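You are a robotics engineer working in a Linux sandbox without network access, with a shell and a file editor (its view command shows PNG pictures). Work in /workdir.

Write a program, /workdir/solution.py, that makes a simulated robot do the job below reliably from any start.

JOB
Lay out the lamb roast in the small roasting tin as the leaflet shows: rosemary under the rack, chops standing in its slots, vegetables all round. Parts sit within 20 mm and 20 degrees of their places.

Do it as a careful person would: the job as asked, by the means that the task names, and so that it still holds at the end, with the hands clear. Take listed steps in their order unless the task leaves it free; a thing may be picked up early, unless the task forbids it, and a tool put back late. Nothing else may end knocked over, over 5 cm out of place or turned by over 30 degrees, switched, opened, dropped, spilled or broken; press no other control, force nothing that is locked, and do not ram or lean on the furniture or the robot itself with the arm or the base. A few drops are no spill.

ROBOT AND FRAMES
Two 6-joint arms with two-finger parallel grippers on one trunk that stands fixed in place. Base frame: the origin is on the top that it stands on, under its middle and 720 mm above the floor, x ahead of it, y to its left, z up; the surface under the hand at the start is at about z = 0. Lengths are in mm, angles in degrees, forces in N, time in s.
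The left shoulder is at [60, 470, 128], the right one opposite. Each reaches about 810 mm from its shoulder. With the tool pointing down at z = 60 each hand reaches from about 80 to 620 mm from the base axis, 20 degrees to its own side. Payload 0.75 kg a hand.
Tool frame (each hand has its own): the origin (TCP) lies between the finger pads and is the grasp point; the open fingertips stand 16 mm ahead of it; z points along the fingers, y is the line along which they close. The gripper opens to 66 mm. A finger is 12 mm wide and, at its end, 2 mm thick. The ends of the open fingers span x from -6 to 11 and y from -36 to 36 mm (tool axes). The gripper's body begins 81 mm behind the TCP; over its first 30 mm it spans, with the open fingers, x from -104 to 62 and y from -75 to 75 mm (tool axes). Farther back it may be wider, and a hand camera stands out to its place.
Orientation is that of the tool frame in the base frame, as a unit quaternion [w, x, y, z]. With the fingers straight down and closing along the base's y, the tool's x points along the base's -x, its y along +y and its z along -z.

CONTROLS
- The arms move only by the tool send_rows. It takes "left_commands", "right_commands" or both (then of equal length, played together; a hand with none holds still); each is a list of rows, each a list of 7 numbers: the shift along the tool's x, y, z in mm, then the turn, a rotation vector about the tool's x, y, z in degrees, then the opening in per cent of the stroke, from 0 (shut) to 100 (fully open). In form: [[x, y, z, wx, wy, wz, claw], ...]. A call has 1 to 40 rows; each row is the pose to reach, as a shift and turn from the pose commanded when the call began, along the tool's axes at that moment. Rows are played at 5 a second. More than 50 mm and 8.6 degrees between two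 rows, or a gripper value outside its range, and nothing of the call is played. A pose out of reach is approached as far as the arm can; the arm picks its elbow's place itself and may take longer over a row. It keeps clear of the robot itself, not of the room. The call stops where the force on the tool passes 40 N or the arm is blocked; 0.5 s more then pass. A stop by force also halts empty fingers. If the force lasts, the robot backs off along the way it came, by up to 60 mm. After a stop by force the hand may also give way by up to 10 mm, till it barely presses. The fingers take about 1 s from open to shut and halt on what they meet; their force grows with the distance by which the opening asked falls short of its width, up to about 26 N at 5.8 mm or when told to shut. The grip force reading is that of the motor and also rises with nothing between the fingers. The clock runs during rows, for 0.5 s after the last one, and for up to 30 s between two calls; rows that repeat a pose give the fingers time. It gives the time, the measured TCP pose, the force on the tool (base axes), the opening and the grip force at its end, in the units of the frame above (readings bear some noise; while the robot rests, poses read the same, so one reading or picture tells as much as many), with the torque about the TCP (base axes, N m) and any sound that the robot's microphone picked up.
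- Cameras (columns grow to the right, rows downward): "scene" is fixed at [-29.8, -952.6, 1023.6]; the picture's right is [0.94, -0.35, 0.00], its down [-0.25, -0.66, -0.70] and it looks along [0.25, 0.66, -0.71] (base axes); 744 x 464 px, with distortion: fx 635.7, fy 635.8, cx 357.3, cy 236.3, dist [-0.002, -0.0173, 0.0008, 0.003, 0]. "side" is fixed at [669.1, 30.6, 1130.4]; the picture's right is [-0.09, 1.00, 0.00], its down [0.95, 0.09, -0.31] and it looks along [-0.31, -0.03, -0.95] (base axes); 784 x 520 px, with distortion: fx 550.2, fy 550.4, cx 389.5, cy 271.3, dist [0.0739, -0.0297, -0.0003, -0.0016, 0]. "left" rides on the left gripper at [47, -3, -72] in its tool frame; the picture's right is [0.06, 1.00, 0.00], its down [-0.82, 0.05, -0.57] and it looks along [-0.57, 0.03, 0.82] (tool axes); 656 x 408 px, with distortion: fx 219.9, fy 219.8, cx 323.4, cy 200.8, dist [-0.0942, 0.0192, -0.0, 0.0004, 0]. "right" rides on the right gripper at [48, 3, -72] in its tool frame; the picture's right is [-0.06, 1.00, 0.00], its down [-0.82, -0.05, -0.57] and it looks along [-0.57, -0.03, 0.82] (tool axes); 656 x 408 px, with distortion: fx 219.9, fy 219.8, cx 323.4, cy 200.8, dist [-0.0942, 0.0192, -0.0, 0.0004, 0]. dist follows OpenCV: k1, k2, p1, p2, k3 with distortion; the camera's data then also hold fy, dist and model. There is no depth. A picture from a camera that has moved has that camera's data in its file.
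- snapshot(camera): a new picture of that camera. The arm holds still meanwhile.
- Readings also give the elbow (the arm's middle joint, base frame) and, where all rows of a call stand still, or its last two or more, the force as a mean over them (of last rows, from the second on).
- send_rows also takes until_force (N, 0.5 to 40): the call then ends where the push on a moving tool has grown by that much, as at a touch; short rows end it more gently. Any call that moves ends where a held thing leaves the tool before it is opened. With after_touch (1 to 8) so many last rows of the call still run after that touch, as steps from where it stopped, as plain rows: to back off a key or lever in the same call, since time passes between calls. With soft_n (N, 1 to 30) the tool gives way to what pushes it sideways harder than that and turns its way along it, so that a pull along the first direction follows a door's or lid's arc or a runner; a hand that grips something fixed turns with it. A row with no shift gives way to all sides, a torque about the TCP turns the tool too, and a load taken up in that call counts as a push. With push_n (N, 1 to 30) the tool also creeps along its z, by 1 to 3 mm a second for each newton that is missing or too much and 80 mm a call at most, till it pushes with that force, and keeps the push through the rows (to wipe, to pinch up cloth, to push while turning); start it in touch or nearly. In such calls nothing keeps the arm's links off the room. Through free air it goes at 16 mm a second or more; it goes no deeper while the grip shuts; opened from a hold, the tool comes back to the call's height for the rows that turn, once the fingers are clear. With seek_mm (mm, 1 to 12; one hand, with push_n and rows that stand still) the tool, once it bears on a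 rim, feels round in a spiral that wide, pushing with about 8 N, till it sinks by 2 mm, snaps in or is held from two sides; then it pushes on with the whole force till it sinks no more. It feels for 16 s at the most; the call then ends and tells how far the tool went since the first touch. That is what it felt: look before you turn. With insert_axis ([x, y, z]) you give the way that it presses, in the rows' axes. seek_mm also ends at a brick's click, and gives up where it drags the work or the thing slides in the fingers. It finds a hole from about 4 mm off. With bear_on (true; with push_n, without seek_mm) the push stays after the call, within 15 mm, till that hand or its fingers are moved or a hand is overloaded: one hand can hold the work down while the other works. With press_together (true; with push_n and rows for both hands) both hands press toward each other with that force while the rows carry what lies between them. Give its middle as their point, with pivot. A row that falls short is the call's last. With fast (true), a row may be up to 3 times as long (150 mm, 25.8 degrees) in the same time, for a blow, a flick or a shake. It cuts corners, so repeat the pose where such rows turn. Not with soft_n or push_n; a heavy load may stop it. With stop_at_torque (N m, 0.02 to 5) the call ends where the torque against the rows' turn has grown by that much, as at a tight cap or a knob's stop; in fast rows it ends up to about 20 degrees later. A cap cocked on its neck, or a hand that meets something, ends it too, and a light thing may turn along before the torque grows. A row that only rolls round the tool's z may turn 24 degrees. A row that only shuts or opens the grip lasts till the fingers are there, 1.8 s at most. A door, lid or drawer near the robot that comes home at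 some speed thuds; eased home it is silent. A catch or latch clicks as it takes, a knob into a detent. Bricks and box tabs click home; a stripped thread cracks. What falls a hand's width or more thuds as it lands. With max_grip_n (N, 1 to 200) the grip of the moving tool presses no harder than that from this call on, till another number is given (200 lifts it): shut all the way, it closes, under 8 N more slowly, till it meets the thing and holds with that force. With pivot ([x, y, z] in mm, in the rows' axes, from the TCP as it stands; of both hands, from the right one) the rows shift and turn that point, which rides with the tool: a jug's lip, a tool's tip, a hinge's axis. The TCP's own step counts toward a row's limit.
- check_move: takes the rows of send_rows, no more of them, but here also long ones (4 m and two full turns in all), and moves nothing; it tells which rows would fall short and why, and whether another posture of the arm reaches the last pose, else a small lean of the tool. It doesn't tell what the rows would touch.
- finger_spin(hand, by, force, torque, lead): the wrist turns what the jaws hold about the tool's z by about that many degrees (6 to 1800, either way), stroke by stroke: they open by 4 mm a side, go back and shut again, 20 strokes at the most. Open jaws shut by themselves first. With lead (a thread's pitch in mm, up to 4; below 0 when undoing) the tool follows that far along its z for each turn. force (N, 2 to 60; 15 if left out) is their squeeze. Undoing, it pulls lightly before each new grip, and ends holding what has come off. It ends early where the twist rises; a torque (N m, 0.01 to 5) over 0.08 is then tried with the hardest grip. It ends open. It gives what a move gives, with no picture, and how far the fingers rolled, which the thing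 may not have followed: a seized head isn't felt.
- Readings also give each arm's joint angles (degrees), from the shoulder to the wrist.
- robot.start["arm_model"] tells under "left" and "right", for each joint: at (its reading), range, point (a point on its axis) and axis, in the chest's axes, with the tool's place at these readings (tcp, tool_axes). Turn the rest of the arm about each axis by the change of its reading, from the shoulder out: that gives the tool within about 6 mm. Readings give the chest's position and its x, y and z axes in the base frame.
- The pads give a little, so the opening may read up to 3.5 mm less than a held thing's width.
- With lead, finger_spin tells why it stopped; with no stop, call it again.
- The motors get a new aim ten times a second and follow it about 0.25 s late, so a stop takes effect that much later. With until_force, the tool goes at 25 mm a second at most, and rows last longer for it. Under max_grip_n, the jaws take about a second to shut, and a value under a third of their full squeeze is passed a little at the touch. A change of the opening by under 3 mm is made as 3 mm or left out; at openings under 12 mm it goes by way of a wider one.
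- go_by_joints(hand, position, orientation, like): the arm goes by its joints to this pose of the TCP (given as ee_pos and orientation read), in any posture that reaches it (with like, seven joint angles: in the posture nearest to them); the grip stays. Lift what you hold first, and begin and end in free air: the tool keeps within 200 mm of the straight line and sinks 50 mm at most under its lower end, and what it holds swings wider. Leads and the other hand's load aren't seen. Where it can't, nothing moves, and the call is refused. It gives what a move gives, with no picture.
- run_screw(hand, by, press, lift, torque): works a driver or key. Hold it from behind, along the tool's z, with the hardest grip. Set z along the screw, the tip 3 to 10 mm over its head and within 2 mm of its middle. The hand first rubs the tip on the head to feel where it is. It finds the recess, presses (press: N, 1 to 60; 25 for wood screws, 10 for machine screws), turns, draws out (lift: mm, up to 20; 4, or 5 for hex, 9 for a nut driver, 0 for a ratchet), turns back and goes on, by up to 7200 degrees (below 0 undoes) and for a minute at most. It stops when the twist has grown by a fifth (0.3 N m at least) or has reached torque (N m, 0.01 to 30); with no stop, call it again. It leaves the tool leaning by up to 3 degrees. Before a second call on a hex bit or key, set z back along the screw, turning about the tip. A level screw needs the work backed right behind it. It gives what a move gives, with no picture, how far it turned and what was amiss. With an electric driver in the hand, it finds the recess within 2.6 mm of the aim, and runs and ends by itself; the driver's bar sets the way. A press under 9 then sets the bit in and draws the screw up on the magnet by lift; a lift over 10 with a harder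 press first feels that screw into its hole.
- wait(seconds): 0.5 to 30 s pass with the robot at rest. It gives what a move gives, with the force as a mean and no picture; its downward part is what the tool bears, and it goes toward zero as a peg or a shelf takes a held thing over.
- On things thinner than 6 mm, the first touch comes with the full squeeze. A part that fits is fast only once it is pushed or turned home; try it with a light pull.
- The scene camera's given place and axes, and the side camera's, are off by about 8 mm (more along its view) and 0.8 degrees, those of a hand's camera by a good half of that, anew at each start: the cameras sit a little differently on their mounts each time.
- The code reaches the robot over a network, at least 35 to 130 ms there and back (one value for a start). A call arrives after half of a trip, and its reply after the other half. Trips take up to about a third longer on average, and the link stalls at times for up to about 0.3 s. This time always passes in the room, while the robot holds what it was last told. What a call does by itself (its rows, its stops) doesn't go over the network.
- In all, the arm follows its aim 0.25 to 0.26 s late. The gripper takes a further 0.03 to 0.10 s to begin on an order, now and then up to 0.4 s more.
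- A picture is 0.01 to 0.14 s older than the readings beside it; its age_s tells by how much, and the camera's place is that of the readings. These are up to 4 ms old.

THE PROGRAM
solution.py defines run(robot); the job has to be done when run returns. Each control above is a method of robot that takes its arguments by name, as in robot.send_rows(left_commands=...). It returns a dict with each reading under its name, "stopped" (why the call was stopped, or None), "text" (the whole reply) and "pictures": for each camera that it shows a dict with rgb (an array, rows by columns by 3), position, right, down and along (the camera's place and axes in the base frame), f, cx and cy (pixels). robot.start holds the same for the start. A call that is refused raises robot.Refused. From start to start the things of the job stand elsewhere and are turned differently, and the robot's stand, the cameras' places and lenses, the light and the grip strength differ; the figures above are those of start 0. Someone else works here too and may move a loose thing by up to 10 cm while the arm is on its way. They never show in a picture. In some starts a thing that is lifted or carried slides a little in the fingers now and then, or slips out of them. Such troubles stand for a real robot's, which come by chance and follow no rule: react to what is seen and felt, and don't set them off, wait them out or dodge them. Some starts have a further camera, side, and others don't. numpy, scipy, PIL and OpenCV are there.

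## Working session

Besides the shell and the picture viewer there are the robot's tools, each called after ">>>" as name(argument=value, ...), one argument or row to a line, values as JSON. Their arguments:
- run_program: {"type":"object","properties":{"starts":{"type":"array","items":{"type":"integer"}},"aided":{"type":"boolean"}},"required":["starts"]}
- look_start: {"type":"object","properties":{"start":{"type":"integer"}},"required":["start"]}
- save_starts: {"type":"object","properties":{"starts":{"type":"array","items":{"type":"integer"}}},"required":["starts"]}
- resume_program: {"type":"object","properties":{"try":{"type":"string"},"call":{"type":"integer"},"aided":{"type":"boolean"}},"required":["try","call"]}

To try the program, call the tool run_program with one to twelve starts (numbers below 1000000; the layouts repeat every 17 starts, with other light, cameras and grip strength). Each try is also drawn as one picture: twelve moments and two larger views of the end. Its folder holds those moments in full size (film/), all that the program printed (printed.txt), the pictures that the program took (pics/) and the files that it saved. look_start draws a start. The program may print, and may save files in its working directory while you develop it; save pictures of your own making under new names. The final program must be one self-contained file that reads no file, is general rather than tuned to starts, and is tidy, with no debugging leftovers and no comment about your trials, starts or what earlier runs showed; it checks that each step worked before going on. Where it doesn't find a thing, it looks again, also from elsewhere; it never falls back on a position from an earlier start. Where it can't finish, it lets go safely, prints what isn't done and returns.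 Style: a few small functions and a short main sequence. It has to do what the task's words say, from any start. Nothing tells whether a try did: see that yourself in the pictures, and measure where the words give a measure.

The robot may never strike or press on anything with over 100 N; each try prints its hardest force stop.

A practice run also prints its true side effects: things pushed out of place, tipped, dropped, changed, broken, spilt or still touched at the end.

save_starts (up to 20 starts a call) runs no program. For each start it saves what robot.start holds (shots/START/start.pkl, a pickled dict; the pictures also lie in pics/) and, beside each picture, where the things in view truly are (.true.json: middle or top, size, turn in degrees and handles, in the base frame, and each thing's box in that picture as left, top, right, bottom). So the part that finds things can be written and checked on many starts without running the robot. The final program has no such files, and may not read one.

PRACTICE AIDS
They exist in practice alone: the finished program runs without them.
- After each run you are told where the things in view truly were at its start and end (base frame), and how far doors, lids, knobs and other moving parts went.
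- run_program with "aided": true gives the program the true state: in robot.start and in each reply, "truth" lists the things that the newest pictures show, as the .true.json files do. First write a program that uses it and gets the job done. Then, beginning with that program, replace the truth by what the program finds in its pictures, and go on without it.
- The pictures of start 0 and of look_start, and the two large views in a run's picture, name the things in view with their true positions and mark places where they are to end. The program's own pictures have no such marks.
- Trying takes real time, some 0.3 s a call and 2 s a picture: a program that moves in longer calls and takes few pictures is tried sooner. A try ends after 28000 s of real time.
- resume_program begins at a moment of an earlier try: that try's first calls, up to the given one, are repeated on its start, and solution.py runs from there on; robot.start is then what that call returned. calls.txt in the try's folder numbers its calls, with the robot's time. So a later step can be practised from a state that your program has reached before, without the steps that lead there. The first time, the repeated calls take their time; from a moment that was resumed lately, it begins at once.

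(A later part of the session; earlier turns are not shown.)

```bash
cd /workdir/dev/src; cat 60_arm.py 70_job.py debug.py
```

```text
# ---------------------------------------------------------------- the arms

STROKE = 66
PARK = np.array([0, -25, 100, 0, 105, 0])


class Setback(Exception):
    """A step did not go as planned: what went wrong, and the spot to look at."""


class Arm:
    """One arm with its gripper and camera. Rows are reckoned from the readings, which makes up for the joints' lag."""

    def __init__(self, robot, side):
        self.robot, self.side, self.reading = robot, side, robot.start
        self.flaws, self.gains, self.opening = np.zeros(15), np.ones(3), STROKE

    @property
    def joints(self):
        return np.delete(self.reading[f"{self.side}_joint angles"], 2)

    @property
    def pose(self):
        return true_tool(self.side, self.joints, self.flaws)

    @property
    def gap(self):
        return self.reading[f"{self.side}_finger_gap"]

    def joints_for(self, pose):
        return inverse(self.side, shift(*-self.flaws[12:]) @ pose) - self.flaws[:6]

    def send(self, steps, **options):
        """Play rows with the present opening; tells whether they ran to their end."""
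        rows = [[*step, 100 * self.opening / STROKE] for step in np.asarray(steps, float).tolist()]
        self.reading = self.robot.send_rows(**{f"{self.side}_commands": rows}, **options)
        return not self.reading["stopped"]

    def rows(self, route, stride):
        """Poses to read on the way through joint angles, a stride apart at most, with two more to come to rest."""
        path = [self.joints]
        for end in route:
            fine = forward(self.side, np.linspace(path[-1], end, 21))
            steps = step_between(fine[:-1], fine[1:])
            count = 20 * max(length(steps[:, :3]).max(), 5 * length(steps[:, 3:]).max()) / stride
            path += list(np.linspace(path[-1], end, int(count) + 2)[1:])
        return forward(self.side, np.array(path + path[-1:] * 2))

    def swing(self, *route, stride=40):
        poses = self.rows(route, stride)
        for first in range(0, len(poses) - 1, 40):
            if not self.send(step_between(poses[first], poses[first + 1:first + 41])):
                raise Setback(f"the {self.side} arm was {self.reading['stopped']}", self.pose[:3, 3])

    def feel(self, joints):
        """Go a short way slowly; tells whether the hand met something."""
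        poses = self.rows([joints], 15)
        return not self.send(step_between(poses[0], poses[1:41]), until_force=6)

    def grip(self, opening, force=200):
        self.opening = opening
        self.send(np.zeros((1, 6)), max_grip_n=force)

    def look(self):
        picture = self.robot.snapshot(camera=self.side)["pictures"][self.side]
        view = View(self.side, self.joints, picture, self.flaws)
        view.rgb = (view.rgb * self.gains).astype(np.uint8)
        if self.gap < 60:
            view.clear = CLEAR * (np.arange(len(CLEAR)) < 145)[:, None].astype(np.uint8)
        return view


# ---------------------------------------------------------------- keeping track of the table

SURVEY = np.array([[54, 28, 46, 9, 100, 128], [31, 37, 29, 5, 116, 77], [55, 7, 76, 6, 111, -74],
                   [68, -18, 114, -42, 64, -80], [50, 9, 81, -38, 102, -110], [19, -23, 114, -27, 66, -150],
                   [-15, 17, 63, 5, 95, 138], [-34, 15, 67, 10, 83, 152], [-44, -30, 113, 3, 85, 93],
                   [-22, -21, 108, 2, 112, -18], [14, 22, 47, 0, 105, 0]])
FLOOR = shift(z=2.5)
LAYOUT = ([(SPRIG, FLOOR @ shift(0, y)) for y in (-14, 16)] + [(RACK, FLOOR)]
          + [(STANDING_CHOP, shift(x, 0, 24.5)) for x in (62, 31, 0, -31, -62)]
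          + [(POTATO, FLOOR @ shift(x, y)) for x in (-122, 122) for y in (-80, 80)]
          + [(TOMATO, FLOOR @ shift(x, y)) for x in (-61, 61) for y in (-80, 80)]
          + [(PEPPER, FLOOR @ shift(0, y) @ turn(Z, 45)) for y in (-80, 80)]
          + [(ONION, FLOOR @ shift(x, 0)) for x in (-122, 122)])


def survey(arms):
    """Picture the whole table with both hand cameras, calibrate the arms by it and return the views."""
    views = []
    arms[1].swing(PARK)
    for arm in arms:
        for joints in SURVEY:
            arm.swing(joints)
            views.append(arm.look())
        arm.swing(PARK)
    flaws = calibrate(views)
    for arm in arms:
        own = [view for view in views if view.side == arm.side]
        arm.flaws, arm.gains = flaws[arm.side], white_balance(own)
        for view in own:
            view.rgb = (view.rgb * arm.gains).astype(np.uint8)
    return views


def nearest_turn(kind, pose, other):
    """Of the poses that look the same, the one that is turned most like another."""
    return max(pose @ kind.turns, key=lambda turned: turned[:3, X] @ other[:3, X])


def lies_over(part, base):
    local, size = apply(np.linalg.inv(base.pose), part.middle[None])[0], base.kind.body.max(0)
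    return part is not base and np.all(np.abs(local[:2]) < size[:2])


class Table:
    """Where the parts are, and how to get about among them."""

    def __init__(self, arms, views):
        self.arms, self.stations, self.parts = arms, views, find_parts(views, [])
        tin = self.one(TIN)
        tin.pose = min(tin.pose @ TIN.turns, key=lambda pose: min(
            length((pose @ shift(0, -80))[:3, 3] - shoulder) for shoulder in SHOULDER.values()))
        self.bare = bare_ground(views, tin)
        self.seen = np.concatenate([self.bare, plane(tin.pose, 160, 120, 8).reshape(-1, 3)]
                                   + [part.points for part in self.parts])

    def all(self, kind):
        return [part for part in self.parts if part.kind.name == kind.name]

    def one(self, kind):
        return self.all(kind)[0]

    def room(self, without=None):
        return Room([part for part in self.parts if part is not without], self.seen)

    def goal(self, kind, place):
        tin = self.one(TIN).pose
        if kind is STANDING_CHOP and self.all(RACK):
            return nearest_turn(RACK, self.one(RACK).pose, tin) @ place
        return tin @ place

    def sits(self, part, kind, place):
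        if part.kind is not kind:
            return False
        goal = self.goal(kind, place)
        step = step_between(goal, nearest_turn(kind, part.pose, goal))
        return length(step[:3]) < 12 and length(step[3:]) < 13

    def open_places(self):
        return [(kind, place) for kind, place in LAYOUT if not any(self.sits(part, kind, place) for part in self.parts)]

    def loose(self, kind):
        return [part for part in self.all(kind) if not any(self.sits(part, *entry) for entry in LAYOUT)]

    def travel(self, arm, joints, held=None):
        """Bring an arm to joint angles, clear of everything; the other arm makes way first."""
        for other in self.arms:
            if other is not arm and np.abs(other.joints - PARK).max() > 8:
                other.swing(*plan_route(other, self.room(), PARK, hand(other.gap)))
        spheres = hand(arm.gap)
        if held:
            load = apply(np.linalg.inv(arm.pose), held.points[::max(1, len(held.points) // 40)])
            spheres = np.r_[spheres, np.c_[load, np.zeros(len(load))]]
        arm.swing(*plan_route(arm, self.room(held), joints, spheres))

    def refit(self, part, views, held=None):
        """The part as new views show it near its known pose; None where they hardly show that spot."""
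        screens = [other.points for other in self.parts if other is not part and (
            other is held or other.kind is STANDING_CHOP is not part.kind)]
        views = [view.without(screens) for view in views]
        if max(np.mean(view.project(part.points[None])[1] > 0.1) for view in views) < 0.2:
            return None
        found = fit(part.kind, part.pose, views, (3, 3, 1.2, 0, 0, 1 if part.kind in (TIN, RACK) else 4))
        log("  see", part.kind.name, "%.2f" % found.belief, step_between(part.pose, found.pose)[[0, 1, 2, 5]], "at", found.pose[:3, 3])
        return found

    def confirm(self, part, views, held=None):
        found = self.refit(part, views, held)
        if found and found.belief < part.kind.least * 0.75:
            raise Setback(f"the {part.kind.name} is not where it was", part.middle)
        if found and part.kind is not TIN:
            part.pose = found.pose

    def look_round(self, spot=None):
        """Look at a spot from several sides, or at the whole table, and bring the knowledge up to date."""
        stations, views = self.stations, []
        if spot is not None:
            around = plane(shift(*spot[:2], 20), 100, 100, 50)
            stations = sorted(stations, key=lambda view: -view.project(around)[1].clip(0, 1).mean())[:5]
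        for arm in sorted(self.arms, key=lambda arm: -np.abs(arm.joints - PARK).max()):
            for station in self.stations:
                if station.side == arm.side and station in stations:
                    self.travel(arm, station.joints + np.random.uniform(-1, 1, 6) * [4, 0, 0, 4, 0, 10])
                    views.append(arm.look())
        self.update(views)

    def update(self, views):
        for part in sorted(self.parts, key=lambda part: part.kind is not TIN):
            if part.kind is SPRIG and any(lies_over(part, rack) for rack in self.all(RACK)):
                continue
            found = self.refit(part, views)
            if found and found.belief > part.kind.least * 0.75:
                part.pose = found.pose
            elif found and part.kind is TIN:
                self.follow_tin(part, views)
            elif found:
                self.parts.remove(part)
        self.parts = find_parts(views, self.parts)
        self.seen = np.concatenate([self.seen] + [part.points for part in self.parts])
        log("  known", " ".join(part.kind.name[:2] for part in self.parts))

    def follow_tin(self, tin, views):
        """Find the tin where it has been pushed to; what is in it has gone along."""
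        found = max((locate(TIN, pose, views) for pose in seeds(TIN, views, tin.middle, 330, 330, 3)),
                    key=lambda part: part.belief, default=tin)
        if found.belief > TIN.least * 0.75:
            push = nearest_turn(TIN, found.pose, tin.pose) @ np.linalg.inv(tin.pose)
            for part in [part for part in self.parts if lies_over(part, tin)] + [tin]:
                part.pose = push @ part.pose


# ---------------------------------------------------------------- moving the parts

LOOKOUT, HOVER = 120, 65        # heights over a grasp from which the hand camera looks
EMPTY = 3                       # fingers that shut closer than this hold nothing


def descend(arm, pose, overshoot):
    """Come down to a pose in steps, gently; stops at a touch. Returns how far above the pose the hand got."""
    arm.swing(lifted(arm, pose, 44), stride=20)
    for height in 20, -overshoot:
        if arm.feel(lifted(arm, pose, height)):
            break
    log("  down", height, bool(arm.reading["stopped"]), (arm.pose - pose)[:3, 3], step_between(pose, arm.pose)[3:])
    return arm.pose[Z, 3] - pose[Z, 3]


def rise(arm, height):
    arm.swing(*(lifted(arm, arm.pose, share * height) for share in (0.3, 0.6, 1)), stride=20)


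def take(table, move):
    """Pick a part up and return the tool's pose in the part's frame."""
    arm, part = move.arm, move.part
    table.travel(arm, lifted(arm, part.pose @ move.take, LOOKOUT))
    views = [arm.look()]
    table.confirm(part, views)
    arm.swing(lifted(arm, part.pose @ move.take, HOVER))
    table.confirm(part, views + [arm.look()])
    arm.opening = part.kind.opening
    if descend(arm, part.pose @ move.take, 3 if part.kind is SPRIG or part.kind.upright else 0) > 13:
        raise Setback(f"the fingers did not get round the {part.kind.name}", part.middle)
    arm.grip(0, part.kind.force)
    log("  gap", arm.gap, arm.reading[arm.side + "_grasp_force"])
    if arm.gap < EMPTY:
        raise Setback(f"the fingers missed the {part.kind.name}", part.middle)
    return np.linalg.inv(part.pose) @ arm.pose


def put(table, move, grasp, target):
    """Carry the held part to a target and let go of it there."""
    arm, part = move.arm, move.part
    rise(arm, HOVER)
    part.pose = arm.pose @ np.linalg.inv(grasp)
    table.travel(arm, lifted(arm, target @ grasp, LOOKOUT), part)
    base = table.one(RACK if part.kind is STANDING_CHOP else TIN)
    if lies_over(Part(part.kind, target), base):
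        place, views = np.linalg.inv(base.pose) @ target, []
        for height in (LOOKOUT, HOVER) if base.kind is RACK else (LOOKOUT,):
            arm.swing(lifted(arm, target @ grasp, height))
            part.pose = arm.pose @ np.linalg.inv(grasp)
            table.confirm(base, [arm.look()], part)
            target = base.pose @ place
    arm.swing(lifted(arm, target @ grasp, HOVER - 8))
    log("  gap", arm.gap)
    if descend(arm, target @ grasp, 5) > 18 or arm.gap < EMPTY:
        raise Setback(f"the {part.kind.name} did not get down to its place", target[:3, 3])
    arm.grip(part.kind.release)
    part.pose = target
    if part.kind.upright and target[Z, Z] > 0.9:
        part.kind = part.kind.upright


def withdraw(arm):
    rise(arm, HOVER)
    arm.opening = STROKE
    arm.swing(lifted(arm, arm.pose, 50))


def transfer(table, move):
    """Move one part. If it cannot be put where it is meant to go, it is put back."""
    arm, part = move.arm, move.part
    try:
        grasp, origin = take(table, move), part.pose
        try:
            put(table, move, grasp, move.target @ move.put @ np.linalg.inv(move.take))
        except Setback:
            if arm.gap > EMPTY:
                put(table, move, grasp, origin)
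            raise
    finally:
        if not arm.opening:
            arm.grip(part.kind.release)
        withdraw(arm)
    if lies_over(part, table.one(TIN)):
        table.confirm(part, [arm.look()])


def next_move(table, kind, place):
    parts = table.loose(kind)
    parts = [part for part in parts if part.kind is STANDING_CHOP] or parts
    return min((plan_move(table.arms, table.room(part), table.bare, part, table.goal(kind, place)) for part in parts),
               key=lambda move: move.cost)


def run(robot):
    arms = [Arm(robot, side) for side in SHOULDER]
    table = Table(arms, survey(arms))
    checked, searches, setbacks = False, 0, 0
    for _ in range(60):
        places = table.open_places()
        try:
            if places and not table.loose(places[0][0]) and searches < 2:
                searches += 1
                table.look_round()
                continue
            places = [(kind, place) for kind, place in places if table.loose(kind)]
            if places:
                move = next_move(table, *places[0])
                log(move.part.kind.name, move.arm.side, "%.1f" % move.cost, move.part.middle, "->", move.target[:3, 3], "lean %.0f %.0f" % (lean(move.part.pose @ move.take), lean(move.target @ move.put)))
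                checked = False
                transfer(table, move)
            elif checked:
                break
            else:
                table.look_round(table.one(TIN).middle)
                checked = True
        except Setback as setback:
            print(setback.args[0][:90])
            log("SETBACK", setback.args[0][:150])
            setbacks += 1
            if setbacks > 6:
                break
            table.look_round(setback.args[1])
    for arm in arms:
        table.travel(arm, PARK)
    print("open:", [kind.name for kind, _ in table.open_places()])


import pickle as _pickle, time as _time, traceback as _tb
np.set_printoptions(precision=1, suppress=True, linewidth=200)
_LINES = []
def log(*a):
    _LINES.append("%d " % len(_LOG.log) + " ".join(str(x) for x in a))
class _Log:
    def __init__(s, robot):
        s.r = robot; s.start = robot.start; s.Refused = robot.Refused; s.log = [("start", {}, s.strip(robot.start))]
    def strip(s, o):
        return {k: ({c: {a: b for a, b in p.items() if a != "rgb"} for c, p in v.items()} if k == "pictures" else v) for k, v in o.items()}
    def __getattr__(s, name):
        def call(**kw):
            o = getattr(s.r, name)(**kw); s.log.append((name, kw, s.strip(o))); return o
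        return call
_run = run
_STATE = {}
_table_init = Table.__init__
def _init(self, arms, views):
    _table_init(self, arms, views); _STATE["table"] = self
    _STATE["dump"] = dict(flaws={a.side: a.flaws for a in arms}, gains={a.side: a.gains for a in arms}, bare=self.bare, first=[(p.kind.name, p.pose, p.belief) for p in self.parts], poses=[v.pose for v in views])
    log("found", " ".join("%s%.0f" % (p.kind.name[:2], 100 * p.belief) for p in self.parts))
Table.__init__ = _init
def run(robot):
    global _LOG
    _LOG = r = _Log(robot); t = _time.process_time()
    try: _run(r)
    except Exception: print(_tb.format_exc()[-900:])
    finally:
        if _STATE: _pickle.dump(dict(_STATE["dump"], last=[(p.kind.name, p.pose, p.belief) for p in _STATE["table"].parts]), open("state.pkl", "wb"))
        _pickle.dump(r.log, open("log.pkl", "wb")); open("lines.txt", "w").write("\n".join(_LINES) + "\n"); print("calls", len(r.log), "cpu", round(_time.process_time() - t))
```

```bash
cd /workdir/dev/src; cat 10_geometry.py 20_views.py 30_parts.py
```

```text
"""Lay out the lamb roast in the roasting tin as the leaflet shows.

The hand cameras survey the table, which also calibrates the arms. Each part is then found by
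its outline, carried to its place and checked there. Lengths are in mm, angles in degrees, and
a pose is a 4 x 4 matrix.
"""
import copy
import itertools
from dataclasses import dataclass, field

import cv2
import numpy as np
from scipy import ndimage
from scipy.spatial import cKDTree
from scipy.spatial.transform import Rotation

# ---------------------------------------------------------------- poses and kinematics

X, Y, Z = range(3)
SHOULDER = {"left": (60, 470, 128), "right": (60, -470, 128)}
MIRROR = {"left": np.array([-1, 1, 1, -1, 1, -1]), "right": np.ones(6)}
UPPER_ARM, FOREARM, HAND = (60, 300), 300, 199.7
LOWEST = np.array([-110, -60, 15, -115, 15, -168])
HIGHEST = np.array([110, 68, 160, 115, 122, 168])


def turn(axis, degrees):
    angle = np.radians(degrees)
    i, j = (axis + 1) % 3, (axis + 2) % 3
    pose = np.tile(np.eye(4), np.shape(angle) + (1, 1))
    pose[..., i, i] = pose[..., j, j] = np.cos(angle)
    pose[..., j, i], pose[..., i, j] = np.sin(angle), -np.sin(angle)
    return pose


def shift(x=0, y=0, z=0):
    step = np.stack(np.broadcast_arrays(x, y, z), -1)
    pose = np.tile(np.eye(4), step.shape[:-1] + (1, 1))
    pose[..., :3, 3] = step
    return pose


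def nudge(step):
    """The poses that shift by step[:3] and turn by the rotation vector step[3:]."""
    pose = shift(*step[..., :3].T)
    pose[..., :3, :3] = Rotation.from_rotvec(step[..., 3:], degrees=True).as_matrix()
    return pose


def step_between(start, end):
    """Shift and rotation vector from one pose to another, in the axes of the first."""
    change = np.linalg.inv(start) @ end
    rotation = Rotation.from_matrix(change[..., :3, :3]).as_rotvec(degrees=True)
    return np.concatenate([change[..., :3, 3], rotation], -1)


def apply(pose, points):
    return points @ np.swapaxes(pose[..., :3, :3], -1, -2) + pose[..., None, :3, 3]


def length(vectors):
    return np.linalg.norm(vectors, axis=-1)


def forward(side, joints):
    """Tool pose for the six joint angles."""
    q = np.moveaxis(joints * MIRROR[side], -1, 0)
    elbow = shift(*SHOULDER[side]) @ turn(Z, q[0]) @ turn(Y, q[1]) @ shift(UPPER_ARM[0], 0, UPPER_ARM[1])
    wrist = elbow @ turn(Y, q[2]) @ shift(z=FOREARM)
    return wrist @ turn(Z, q[3]) @ turn(Y, q[4]) @ turn(Z, q[5]) @ shift(z=HAND)


def inverse(side, pose):
    """Joint angles for a tool pose; out of reach, the elbow comes out straight, past its limit."""
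    x, y, z = np.moveaxis(pose[..., :3, 3] - HAND * pose[..., :3, Z] - SHOULDER[side], -1, 0)
    upper, crook = np.hypot(*UPPER_ARM), np.arctan2(*UPPER_ARM)
    bend = np.arccos(np.clip((x * x + y * y + z * z - upper ** 2 - FOREARM ** 2) / (2 * upper * FOREARM), -1, 1))
    rise = np.arctan2(np.hypot(x, y), z) - np.arctan2(FOREARM * np.sin(bend), upper + FOREARM * np.cos(bend))
    arm = np.degrees([np.arctan2(y, x), rise - crook, bend + crook])
    rest = turn(Y, -arm[1] - arm[2]) @ turn(Z, -arm[0]) @ pose
    wrist = np.degrees([np.arctan2(rest[..., 1, 2], rest[..., 0, 2]), np.arccos(np.clip(rest[..., 2, 2], -1, 1)),
                        np.arctan2(rest[..., 2, 1], -rest[..., 2, 0])])
    return np.stack([*arm, *wrist], -1) * MIRROR[side]


# ---------------------------------------------------------------- pictures and calibration

FINGERS_IN_PICTURE = [[(0, 180), (130, 165), (250, 135), (268, 175), (190, 408), (0, 408)],
                      [(656, 180), (530, 165), (395, 135), (378, 175), (455, 408), (656, 408)]]
CLEAR = cv2.fillPoly(np.ones((408, 656), np.uint8), np.array(FINGERS_IN_PICTURE), 0)
FINGER_COLOUR = np.array([1.03, 1, 0.97])
LEAFLET = shift(x=590) @ turn(Y, -50)
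ARM_SPREAD = [2.5, .5, .5, 4, 2.5, 3.5, 4, 4, 4, .4, .4, .4, 3, 3, 3]
JOINT_PLAY = 0.08


def plane(pose, half_x, half_y, pitch=1.0):
    """A grid of points round a pose, in its x-y plane; columns run along x and rows along y."""
    x, y = np.meshgrid(np.arange(-half_x, half_x + pitch / 2, pitch), np.arange(-half_y, half_y + pitch / 2, pitch))
    return pose[:3, 3] + x[..., None] * pose[:3, X] + y[..., None] * pose[:3, Y]


def lookup(image, pixels):
    return cv2.remap(image, pixels.astype(np.float32), None, cv2.INTER_LINEAR)


def solve(errors, spread, widths):
    """Robust least squares with a prior spread per unknown; errors beyond a width count less."""
    unknowns, unit = np.zeros(len(spread)), np.eye(len(spread))
    for width in widths:
        error = errors(unknowns * spread)
        slope = np.stack([(errors((unknowns + 1e-3 * row) * spread) - error) / 1e-3 for row in unit])
        weight = 1 / (width ** 2 + error ** 2)
        unknowns -= np.linalg.solve(slope * weight @ slope.T + unit, slope @ (weight * error) + unknowns)
    return unknowns * spread


def true_tool(side, joints, flaws):
    """The tool's pose given an arm's flaws: six joint offsets, the camera's seat, the base's shift."""
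    return shift(*flaws[12:]) @ forward(side, joints + flaws[:6])


class View:
    """A hand camera's picture and the pose from which it was taken."""

    def __init__(self, side, joints, picture, flaws):
        self.side, self.joints, self.rgb, self.clear = side, joints, picture["rgb"], CLEAR
        self.focus, self.centre = np.array([picture["f"], picture["fy"]]), np.array([picture["cx"], picture["cy"]])
        self.dist = np.array(picture["dist"], float)
        told = shift(*picture["position"])
        told[:3, :3] = Rotation.from_matrix(np.transpose([picture[k] for k in ("right", "down", "along")])).as_matrix()
        self.seat = np.linalg.inv(forward(side, joints)) @ told
        self.pose = true_tool(side, joints, flaws) @ nudge(flaws[6:12]) @ self.seat

    def project(self, points):
        """Pixels of a 2-d array of points, and how well each is seen (0: not at all)."""
        local = (points - self.pose[:3, 3]) @ self.pose[:3, :3]
        distance = length(local)
        flat = local[..., :2] / np.maximum(local[..., 2], 0.4 * distance)[..., None]
        radius = (flat ** 2).sum(-1, keepdims=True)
        pixels = flat * (1 + self.dist[0] * radius + self.dist[1] * radius ** 2) * self.focus + self.centre
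        seen = (lookup(self.clear, pixels) > 0) & (local[..., 2] > 0.4 * distance)
        steepness = (self.pose[Z, 3] - points[..., Z]) / distance
        return pixels, seen * np.clip(steepness / 0.3 - 1.2, 0, 1) * (300 / distance) ** 2

    def without(self, bodies):
        """The same view, blind where convex bodies (each an array of points) are in the way."""
        view = copy.copy(self)
        view.clear = self.clear.copy()
        for points in bodies:
            pixels = np.clip(self.project(points[None])[0][0], -2000, 2000)
            cv2.fillConvexPoly(view.clear, cv2.convexHull(pixels.astype(np.int32)), 0)
        return view


def white_balance(views):
    """Gains that take a camera's colour cast away, judged by the grey fingers in its pictures."""
    fingers = np.concatenate([view.rgb[CLEAR == 0][::20] + 1.0 for view in views])
    gains = FINGER_COLOUR / np.median(fingers / fingers.mean(1, keepdims=True), 0)
    return gains / gains.max()


def features(view):
    """SIFT features on the table and the leaflet, each seen as from straight above: points, descriptors."""
    grey = cv2.createCLAHE(2.0, (4, 4)).apply(cv2.cvtColor(view.rgb, cv2.COLOR_RGB2GRAY))
    sift = cv2.SIFT_create(1200, contrastThreshold=0.02, enable_precise_upscale=True)
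    points, descriptors = np.zeros((0, 3)), np.zeros((0, 128), np.float32)
    table = shift(330, view.pose[Y, 3], 10)
    for pose, grid in (table, plane(table, 330, 450)), (LEAFLET, plane(LEAFLET @ shift(150, -70), 150, 350)):
        pixels, quality = view.project(grid)
        mask = cv2.erode((quality > 0.1).astype(np.uint8), np.ones((11, 11)))
        keys, found = sift.detectAndCompute(lookup(grey, pixels), mask)
        if keys:
            small = np.array([key.size < 22 for key in keys])
            points = np.r_[points, grid[0, 0] + cv2.KeyPoint_convert(keys)[small] @ pose[:3, :2].T]
            descriptors = np.r_[descriptors, np.sqrt(found / found.sum(1, keepdims=True))[small]]
    return points, descriptors


def match_features(views):
    """Pairs of view numbers, and the two rays (in the cameras' axes) of each feature seen in both."""
    found = [features(view) for view in views]
    pairs, rays = [], []
    for i, j in itertools.combinations(range(len(views)), 2):
        (points_i, codes_i), (points_j, codes_j) = found[i], found[j]
        if min(len(points_i), len(points_j)) < 8:
            continue
        unlike = np.where(length(points_i[:, None] - points_j) < 110, 2 - 2 * codes_i @ codes_j.T, 2)
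        best, (first, second) = unlike.argmin(1), np.partition(unlike, 1, 1)[:, :2].T
        good = (first < np.minimum(0.6 * second, 0.22)) & (unlike.argmin(0)[best] == np.arange(len(best)))
        ends = np.stack([points_i[good], points_j[best[good]]], 1)
        move = ends[:, 0] - ends[:, 1]
        ends = ends[(length(move[:, None] - move) < 20).sum(1) >= 4][:150]
        pairs += [(i, j)] * len(ends)
        rays.append(np.stack([apply(np.linalg.inv(views[k].pose), ends[:, n]) for n, k in enumerate((i, j))], 1))
    rays = np.concatenate(rays)
    return np.array(pairs), rays / length(rays)[..., None]


def cross_rays(poses, pairs, rays):
    """Where each pair of rays comes closest, and by how many pixels it misses."""
    origin, way = poses[pairs][..., :3, 3], np.einsum("npij,npj->npi", poses[pairs][..., :3, :3], rays)
    base, normal = origin[:, 1] - origin[:, 0], np.cross(way[:, 0], way[:, 1])
    leverage = np.hypot(length(np.cross(base, way[:, 0])), length(np.cross(base, way[:, 1])))
    depth = (np.cross(base, way[:, 1]) * normal).sum(1) / (normal ** 2).sum(1)
    return origin[:, 0] + depth[:, None] * way[:, 0], 250 * (base * normal).sum(1) / leverage


def calibrate(views):
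    """Find the arms' flaws that make the views agree; corrects the views and returns the flaws."""
    pairs, rays = match_features(views)
    joints, seats = np.array([view.joints for view in views]), np.array([view.seat for view in views])

    def poses(unknowns):
        play = np.resize(unknowns[30:], joints.shape)
        result = np.empty_like(seats)
        for side, flaws in zip(SHOULDER, unknowns[:30].reshape(2, -1)):
            own = np.array([view.side == side for view in views])
            result[own] = true_tool(side, (joints + play)[own], flaws) @ nudge(flaws[6:12]) @ seats[own]
        return result

    def errors(unknowns):
        points, misses = cross_rays(poses(unknowns), pairs, rays)
        return misses

    rough = solve(errors, np.tile(ARM_SPREAD, 2), np.geomspace(20, 1, 12))
    spread = np.r_[np.tile(ARM_SPREAD, 2), np.full(joints.size, JOINT_PLAY)]
    rough = np.r_[rough, np.zeros(joints.size)]
    unknowns = rough + solve(lambda change: errors(rough + change), spread, [1, .7, .5, .5])
    for view, pose in zip(views, poses(unknowns)):
        view.pose = pose
    return dict(zip(SHOULDER, unknowns[:30].reshape(2, -1)))


# ---------------------------------------------------------------- the parts' shapes

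def line(corners, step=4):
    """Evenly spaced points along a polyline, each with its direction: (n, 2, 3)."""
    corners = np.array(corners, float)
    way = np.r_[0, np.cumsum(length(np.diff(corners, axis=0)))]
    marks = np.linspace(0, way[-1], int(way[-1] / step) + 2)
    ends = np.stack([np.interp(marks, way, axis) for axis in corners.T], -1)
    pieces = np.diff(ends, axis=0)
    return np.stack([ends[:-1] + pieces / 2, pieces / length(pieces)[:, None]], 1)


def ring(half_x, half_y, radius, z, step=4):
    """A level rectangle with rounded corners; a circle where the radius equals the half sizes."""
    angles = np.radians(np.arange(2.5, 366, 5))
    way = np.c_[np.cos(angles), np.sin(angles)]
    return line(np.c_[np.sign(way) * [half_x - radius, half_y - radius] + radius * way, np.full(len(way), z)], step)


def at_x(x, outline, step=4):
    return line([(x, y, z) for y, z in outline], step)


def colouring(inside, outside=np.zeros((0, 3))):
    """Points with a weight each: positive where a part's hue belongs, negative where it does not."""
    return np.r_[np.c_[inside, np.full(len(inside), 1 / len(inside))],
                 np.c_[outside, np.full(len(outside), -1 / max(1, len(outside)))]]


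def grasps_at(spot, depth, ways, leans):
    """Tool poses that have a spot so deep ahead of the TCP: turned about its z, leaning about the closing line."""
    return np.array([spot @ turn(Z, way) @ turn(Y, 180 + angle) @ shift(-2, 0, -depth) for way in ways for angle in leans])


@dataclass(eq=False)
class Kind:
    """A kind of part, in a frame under its middle as it is to stand."""
    name: str
    count: int
    edges: np.ndarray                   # sharp edges and wires, as from line()
    body: np.ndarray                    # points on its surface
    coloured: np.ndarray                # as from colouring()
    hue: tuple                          # its hue and by how much that may differ; None for bare metal
    share: float                        # how much of it shows that hue at the least
    least: float                        # the least belief that counts as having found it
    level: float                        # height of its clearest outline as it lies
    symmetry: int                       # equal turns about z that leave it looking the same
    convex: bool = False                # known by its silhouette too
    rest: np.ndarray = field(default_factory=shift)                 # how it lies on a flat top
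    upright: object = None              # the kind that it becomes when it is stood up
    lookalikes: list = field(default_factory=list)                  # other poses that it is taken for
    grasps: np.ndarray = None           # tool poses on it
    opening: float = 66                 # finger gap to come down with
    release: float = 66                 # finger gap to let go with
    force: float = 5.5
    hover: float = 35                   # height from which the hand has to come straight down

    @property
    def turns(self):
        return turn(Z, np.arange(self.symmetry) * 360 / self.symmetry)


def tin_kind():
    edges = np.r_[ring(177, 137, 35, 44, 10), ring(167.7, 127.7, 26, 45, 10)]
    walls = [ring(160 + k, 120 + k, 18 + k, z) for k, z in ((0, 4), (2, 14), (4, 24), (6, 34), (8, 44), (17, 44))]
    return Kind("tin", 1, edges, np.concatenate(walls)[:, 0], colouring(edges[:, 0]), None, 0.1, 0.45, 45, 2)


def rack_kind():
    arch = [(-38, 22), (-38, 50), (-32, 56), (32, 56), (38, 50), (38, 22)]
    wires = [at_x(x, wire, 6) for x in np.linspace(-77.5, 77.5, 6)
             for wire in (arch, [(-38, 39), (38, 39)], [(-38, 20), (38, 20)])]
    wires = np.concatenate(wires + [line([(-77.5, y, 22), (77.5, y, 22)], 6) for y in (-38, -17, 0, 17, 38)])
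    return Kind("rack", 1, wires, wires[:, 0], colouring(wires[::3, 0]), None, 0.5, 0.21, 21, 2,
                lookalikes=[shift(x, y) for x, y in ((31, 0), (-31, 0), (15, 0), (-15, 0), (0, 19), (0, -19))],
                grasps=grasps_at(shift(z=48), 0, [90], range(-45, 46, 5)), opening=50, release=44, force=200)


def chop_kinds():
    """A chop lying on either face, and one standing on its foot: they look different and are taken differently."""
    meat = [(-15, 62), (-18, 68), (-24, 53), (-28, 33), (-27, 5), (-23, 0), (22, 0), (27, 2), (28, 9), (23, 11),
            (20, 27), (13, 37), (-2, 48), (-11, 58)]
    fat = [(29, 9), (28, 23), (21, 36), (7, 48), (-3, 58), (-13, 69)]
    bone = np.array([(-19, 68), (-16, 83), (-11, 98), (-6, 108), (-3, 115)])
    edgewise, flatwise = [at_x(0, bone + offset) for offset in ((-4.3, 1.3), (4.3, -1.3))], [at_x(x, bone) for x in (-4.6, 4.6)]
    tip = ring(5, 5, 5, 116, 1.5) + [[0, -3, 0], [0, 0, 0]]
    body = np.concatenate([at_x(x, meat[1:8] + fat) for x in (-11, -4, 4, 11)] + edgewise + flatwise)[:, 0]
    tapering = [line([(side * min(10.7, 15.5 - z / 8), y, z) for y, z in wire]) for side in (-1, 1) for wire in (fat, fat, meat[1:9])]
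    edges = np.concatenate(tapering + flatwise + edgewise + [tip, line([(-9, 29, 18), (9, 29, 18)], 2)])
    standing = Kind("chop", 5, edges, body, colouring(edges[:, 0]), None, 0.1, 0.25, 45, 1, opening=40, release=18, force=200,
                    hover=65, grasps=grasps_at(shift(0, -11, 98), 2, (90, 270), range(-50, 51, 10)))
    red = [(-20, 50), (-22, 6), (18, 6), (13, 26), (-12, 45), (-8, 15), (5, 18)]
    lying = [Kind("chop", 5, np.concatenate([at_x(11 * up, meat), at_x(11 * up, fat)] + edgewise), body,
                  colouring(at_x(11 * up, red, 8)[:, 0]), (355, 14), 0.6, 0.36, 22, 1, upright=standing,
                  rest=shift(58 * up, 0, 11) @ turn(Y, -90 * up), opening=34, release=30, force=200,
                  grasps=grasps_at(shift(0, -11, 98) @ turn(X, -20), 7, (0, 180), range(-130, 131, 10))) for up in (-1, 1)]
    return standing, *lying


def sprig_kind():
    stalk = line([(-55, 4, 4), (-35, -1, 4), (-5, -6, 4), (25, -2, 4), (52, 6, 4)])
    stem, leafy = stalk[:4], stalk[5:]
    needles = [np.stack([leafy[:, 0] + [0, 5 * side, 1], leafy[:, 1] @ turn(Z, -15 * side)[:3, :3]], 1)
               for side in (-1, 1)]
    green, body, round_it = (np.concatenate([leafy[:, 0] + [0, y, z] for y in (-width, width)])
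                             for width, z in ((3.5, 1), (8, 4), (16, 0)))
    plain = np.concatenate([round_it] + [stem[:2, 0], [(60, 8, 4), (63, 9, 4)]] * 4)
    over, back = shift(0, -6, 9) @ turn(X, 180), shift(17, -6) @ turn(Z, 180)
    return Kind("sprig", 2, np.concatenate([stem] * 3 + needles), np.r_[stalk[:, 0], body], colouring(green, plain),
                (80, 30), 1, 0.1, 5, 1, lookalikes=[over, back, back @ over],
                opening=44, release=32, force=4, hover=25,
                grasps=np.concatenate([grasps_at(shift(x, y, 1) @ turn(Z, way), 16, (0, 180), range(-50, 51, 5))
                                       for x, y, way in ((0, -5, 0), (-20, -3.5, -9), (22, -2.5, 9))]))


def vegetable_kind(name, count, hue, share, rings, inner=None):
    """A round piece from its rings, bottom to top; or a hollow one with an inner rim."""
    body, top = np.concatenate(rings)[:, 0], rings[-1]
    height = top[0, 0, Z]
    tilts = [shift(z=height / 2) @ turn(Z, way) @ turn(Y, 40) @ turn(Z, -way) @ shift(z=-height / 2)
             for way in range(0, 360, 72)]
    symmetry = 24 if inner is None else 4
    grasps = grasps_at(shift(z=height / 2 + 2), 7, [0] if inner is None else [0, 45], range(-45, 46, 5))
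    edges, coloured = (top, body[::3] * [.92, .92, 1]) if inner is None else (np.r_[top, inner], top[:, 0] * [.88, .88, 1])
    return Kind(name, count, edges, body, colouring(coloured), hue, share, 0.48, height, symmetry, True,
                lookalikes=tilts, grasps=grasps, opening=64, release=57)


def circles(*profile):
    return [ring(radius, radius, radius, z, 6) for radius, z in profile]


TIN, RACK, SPRIG = tin_kind(), rack_kind(), sprig_kind()
STANDING_CHOP, CHOP, TURNED_CHOP = chop_kinds()
POTATO = vegetable_kind("potato", 4, (58, 18), 0.15, circles((20, 0), (22.3, 5), (23, 12), (22.3, 19), (20, 24)))
TOMATO = vegetable_kind("tomato", 4, (14, 13), 0.3, circles((12, 0), (18, 4), (22, 10), (23.5, 18), (24, 28)))
ONION = vegetable_kind("onion", 2, (325, 20), 0.3, circles((22, 0), (24, 8), (24, 15), (24, 22)))
PEPPER = vegetable_kind("pepper", 2, (72, 18), 0.5, [ring(23.3, 23.3, 16.5, z, 5) for z in (0, 7, 14, 20)],
                        ring(18, 18, 11, 20, 5))
KINDS = TIN, CHOP, TURNED_CHOP, PEPPER, ONION, TOMATO, POTATO, SPRIG, RACK


@dataclass(eq=False)
class Part:
    kind: Kind
    pose: np.ndarray
    belief: float = 0

    @property
    def points(self):
        return apply(self.pose, self.kind.body)

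    @property
    def middle(self):
        return self.points.mean(0)
```

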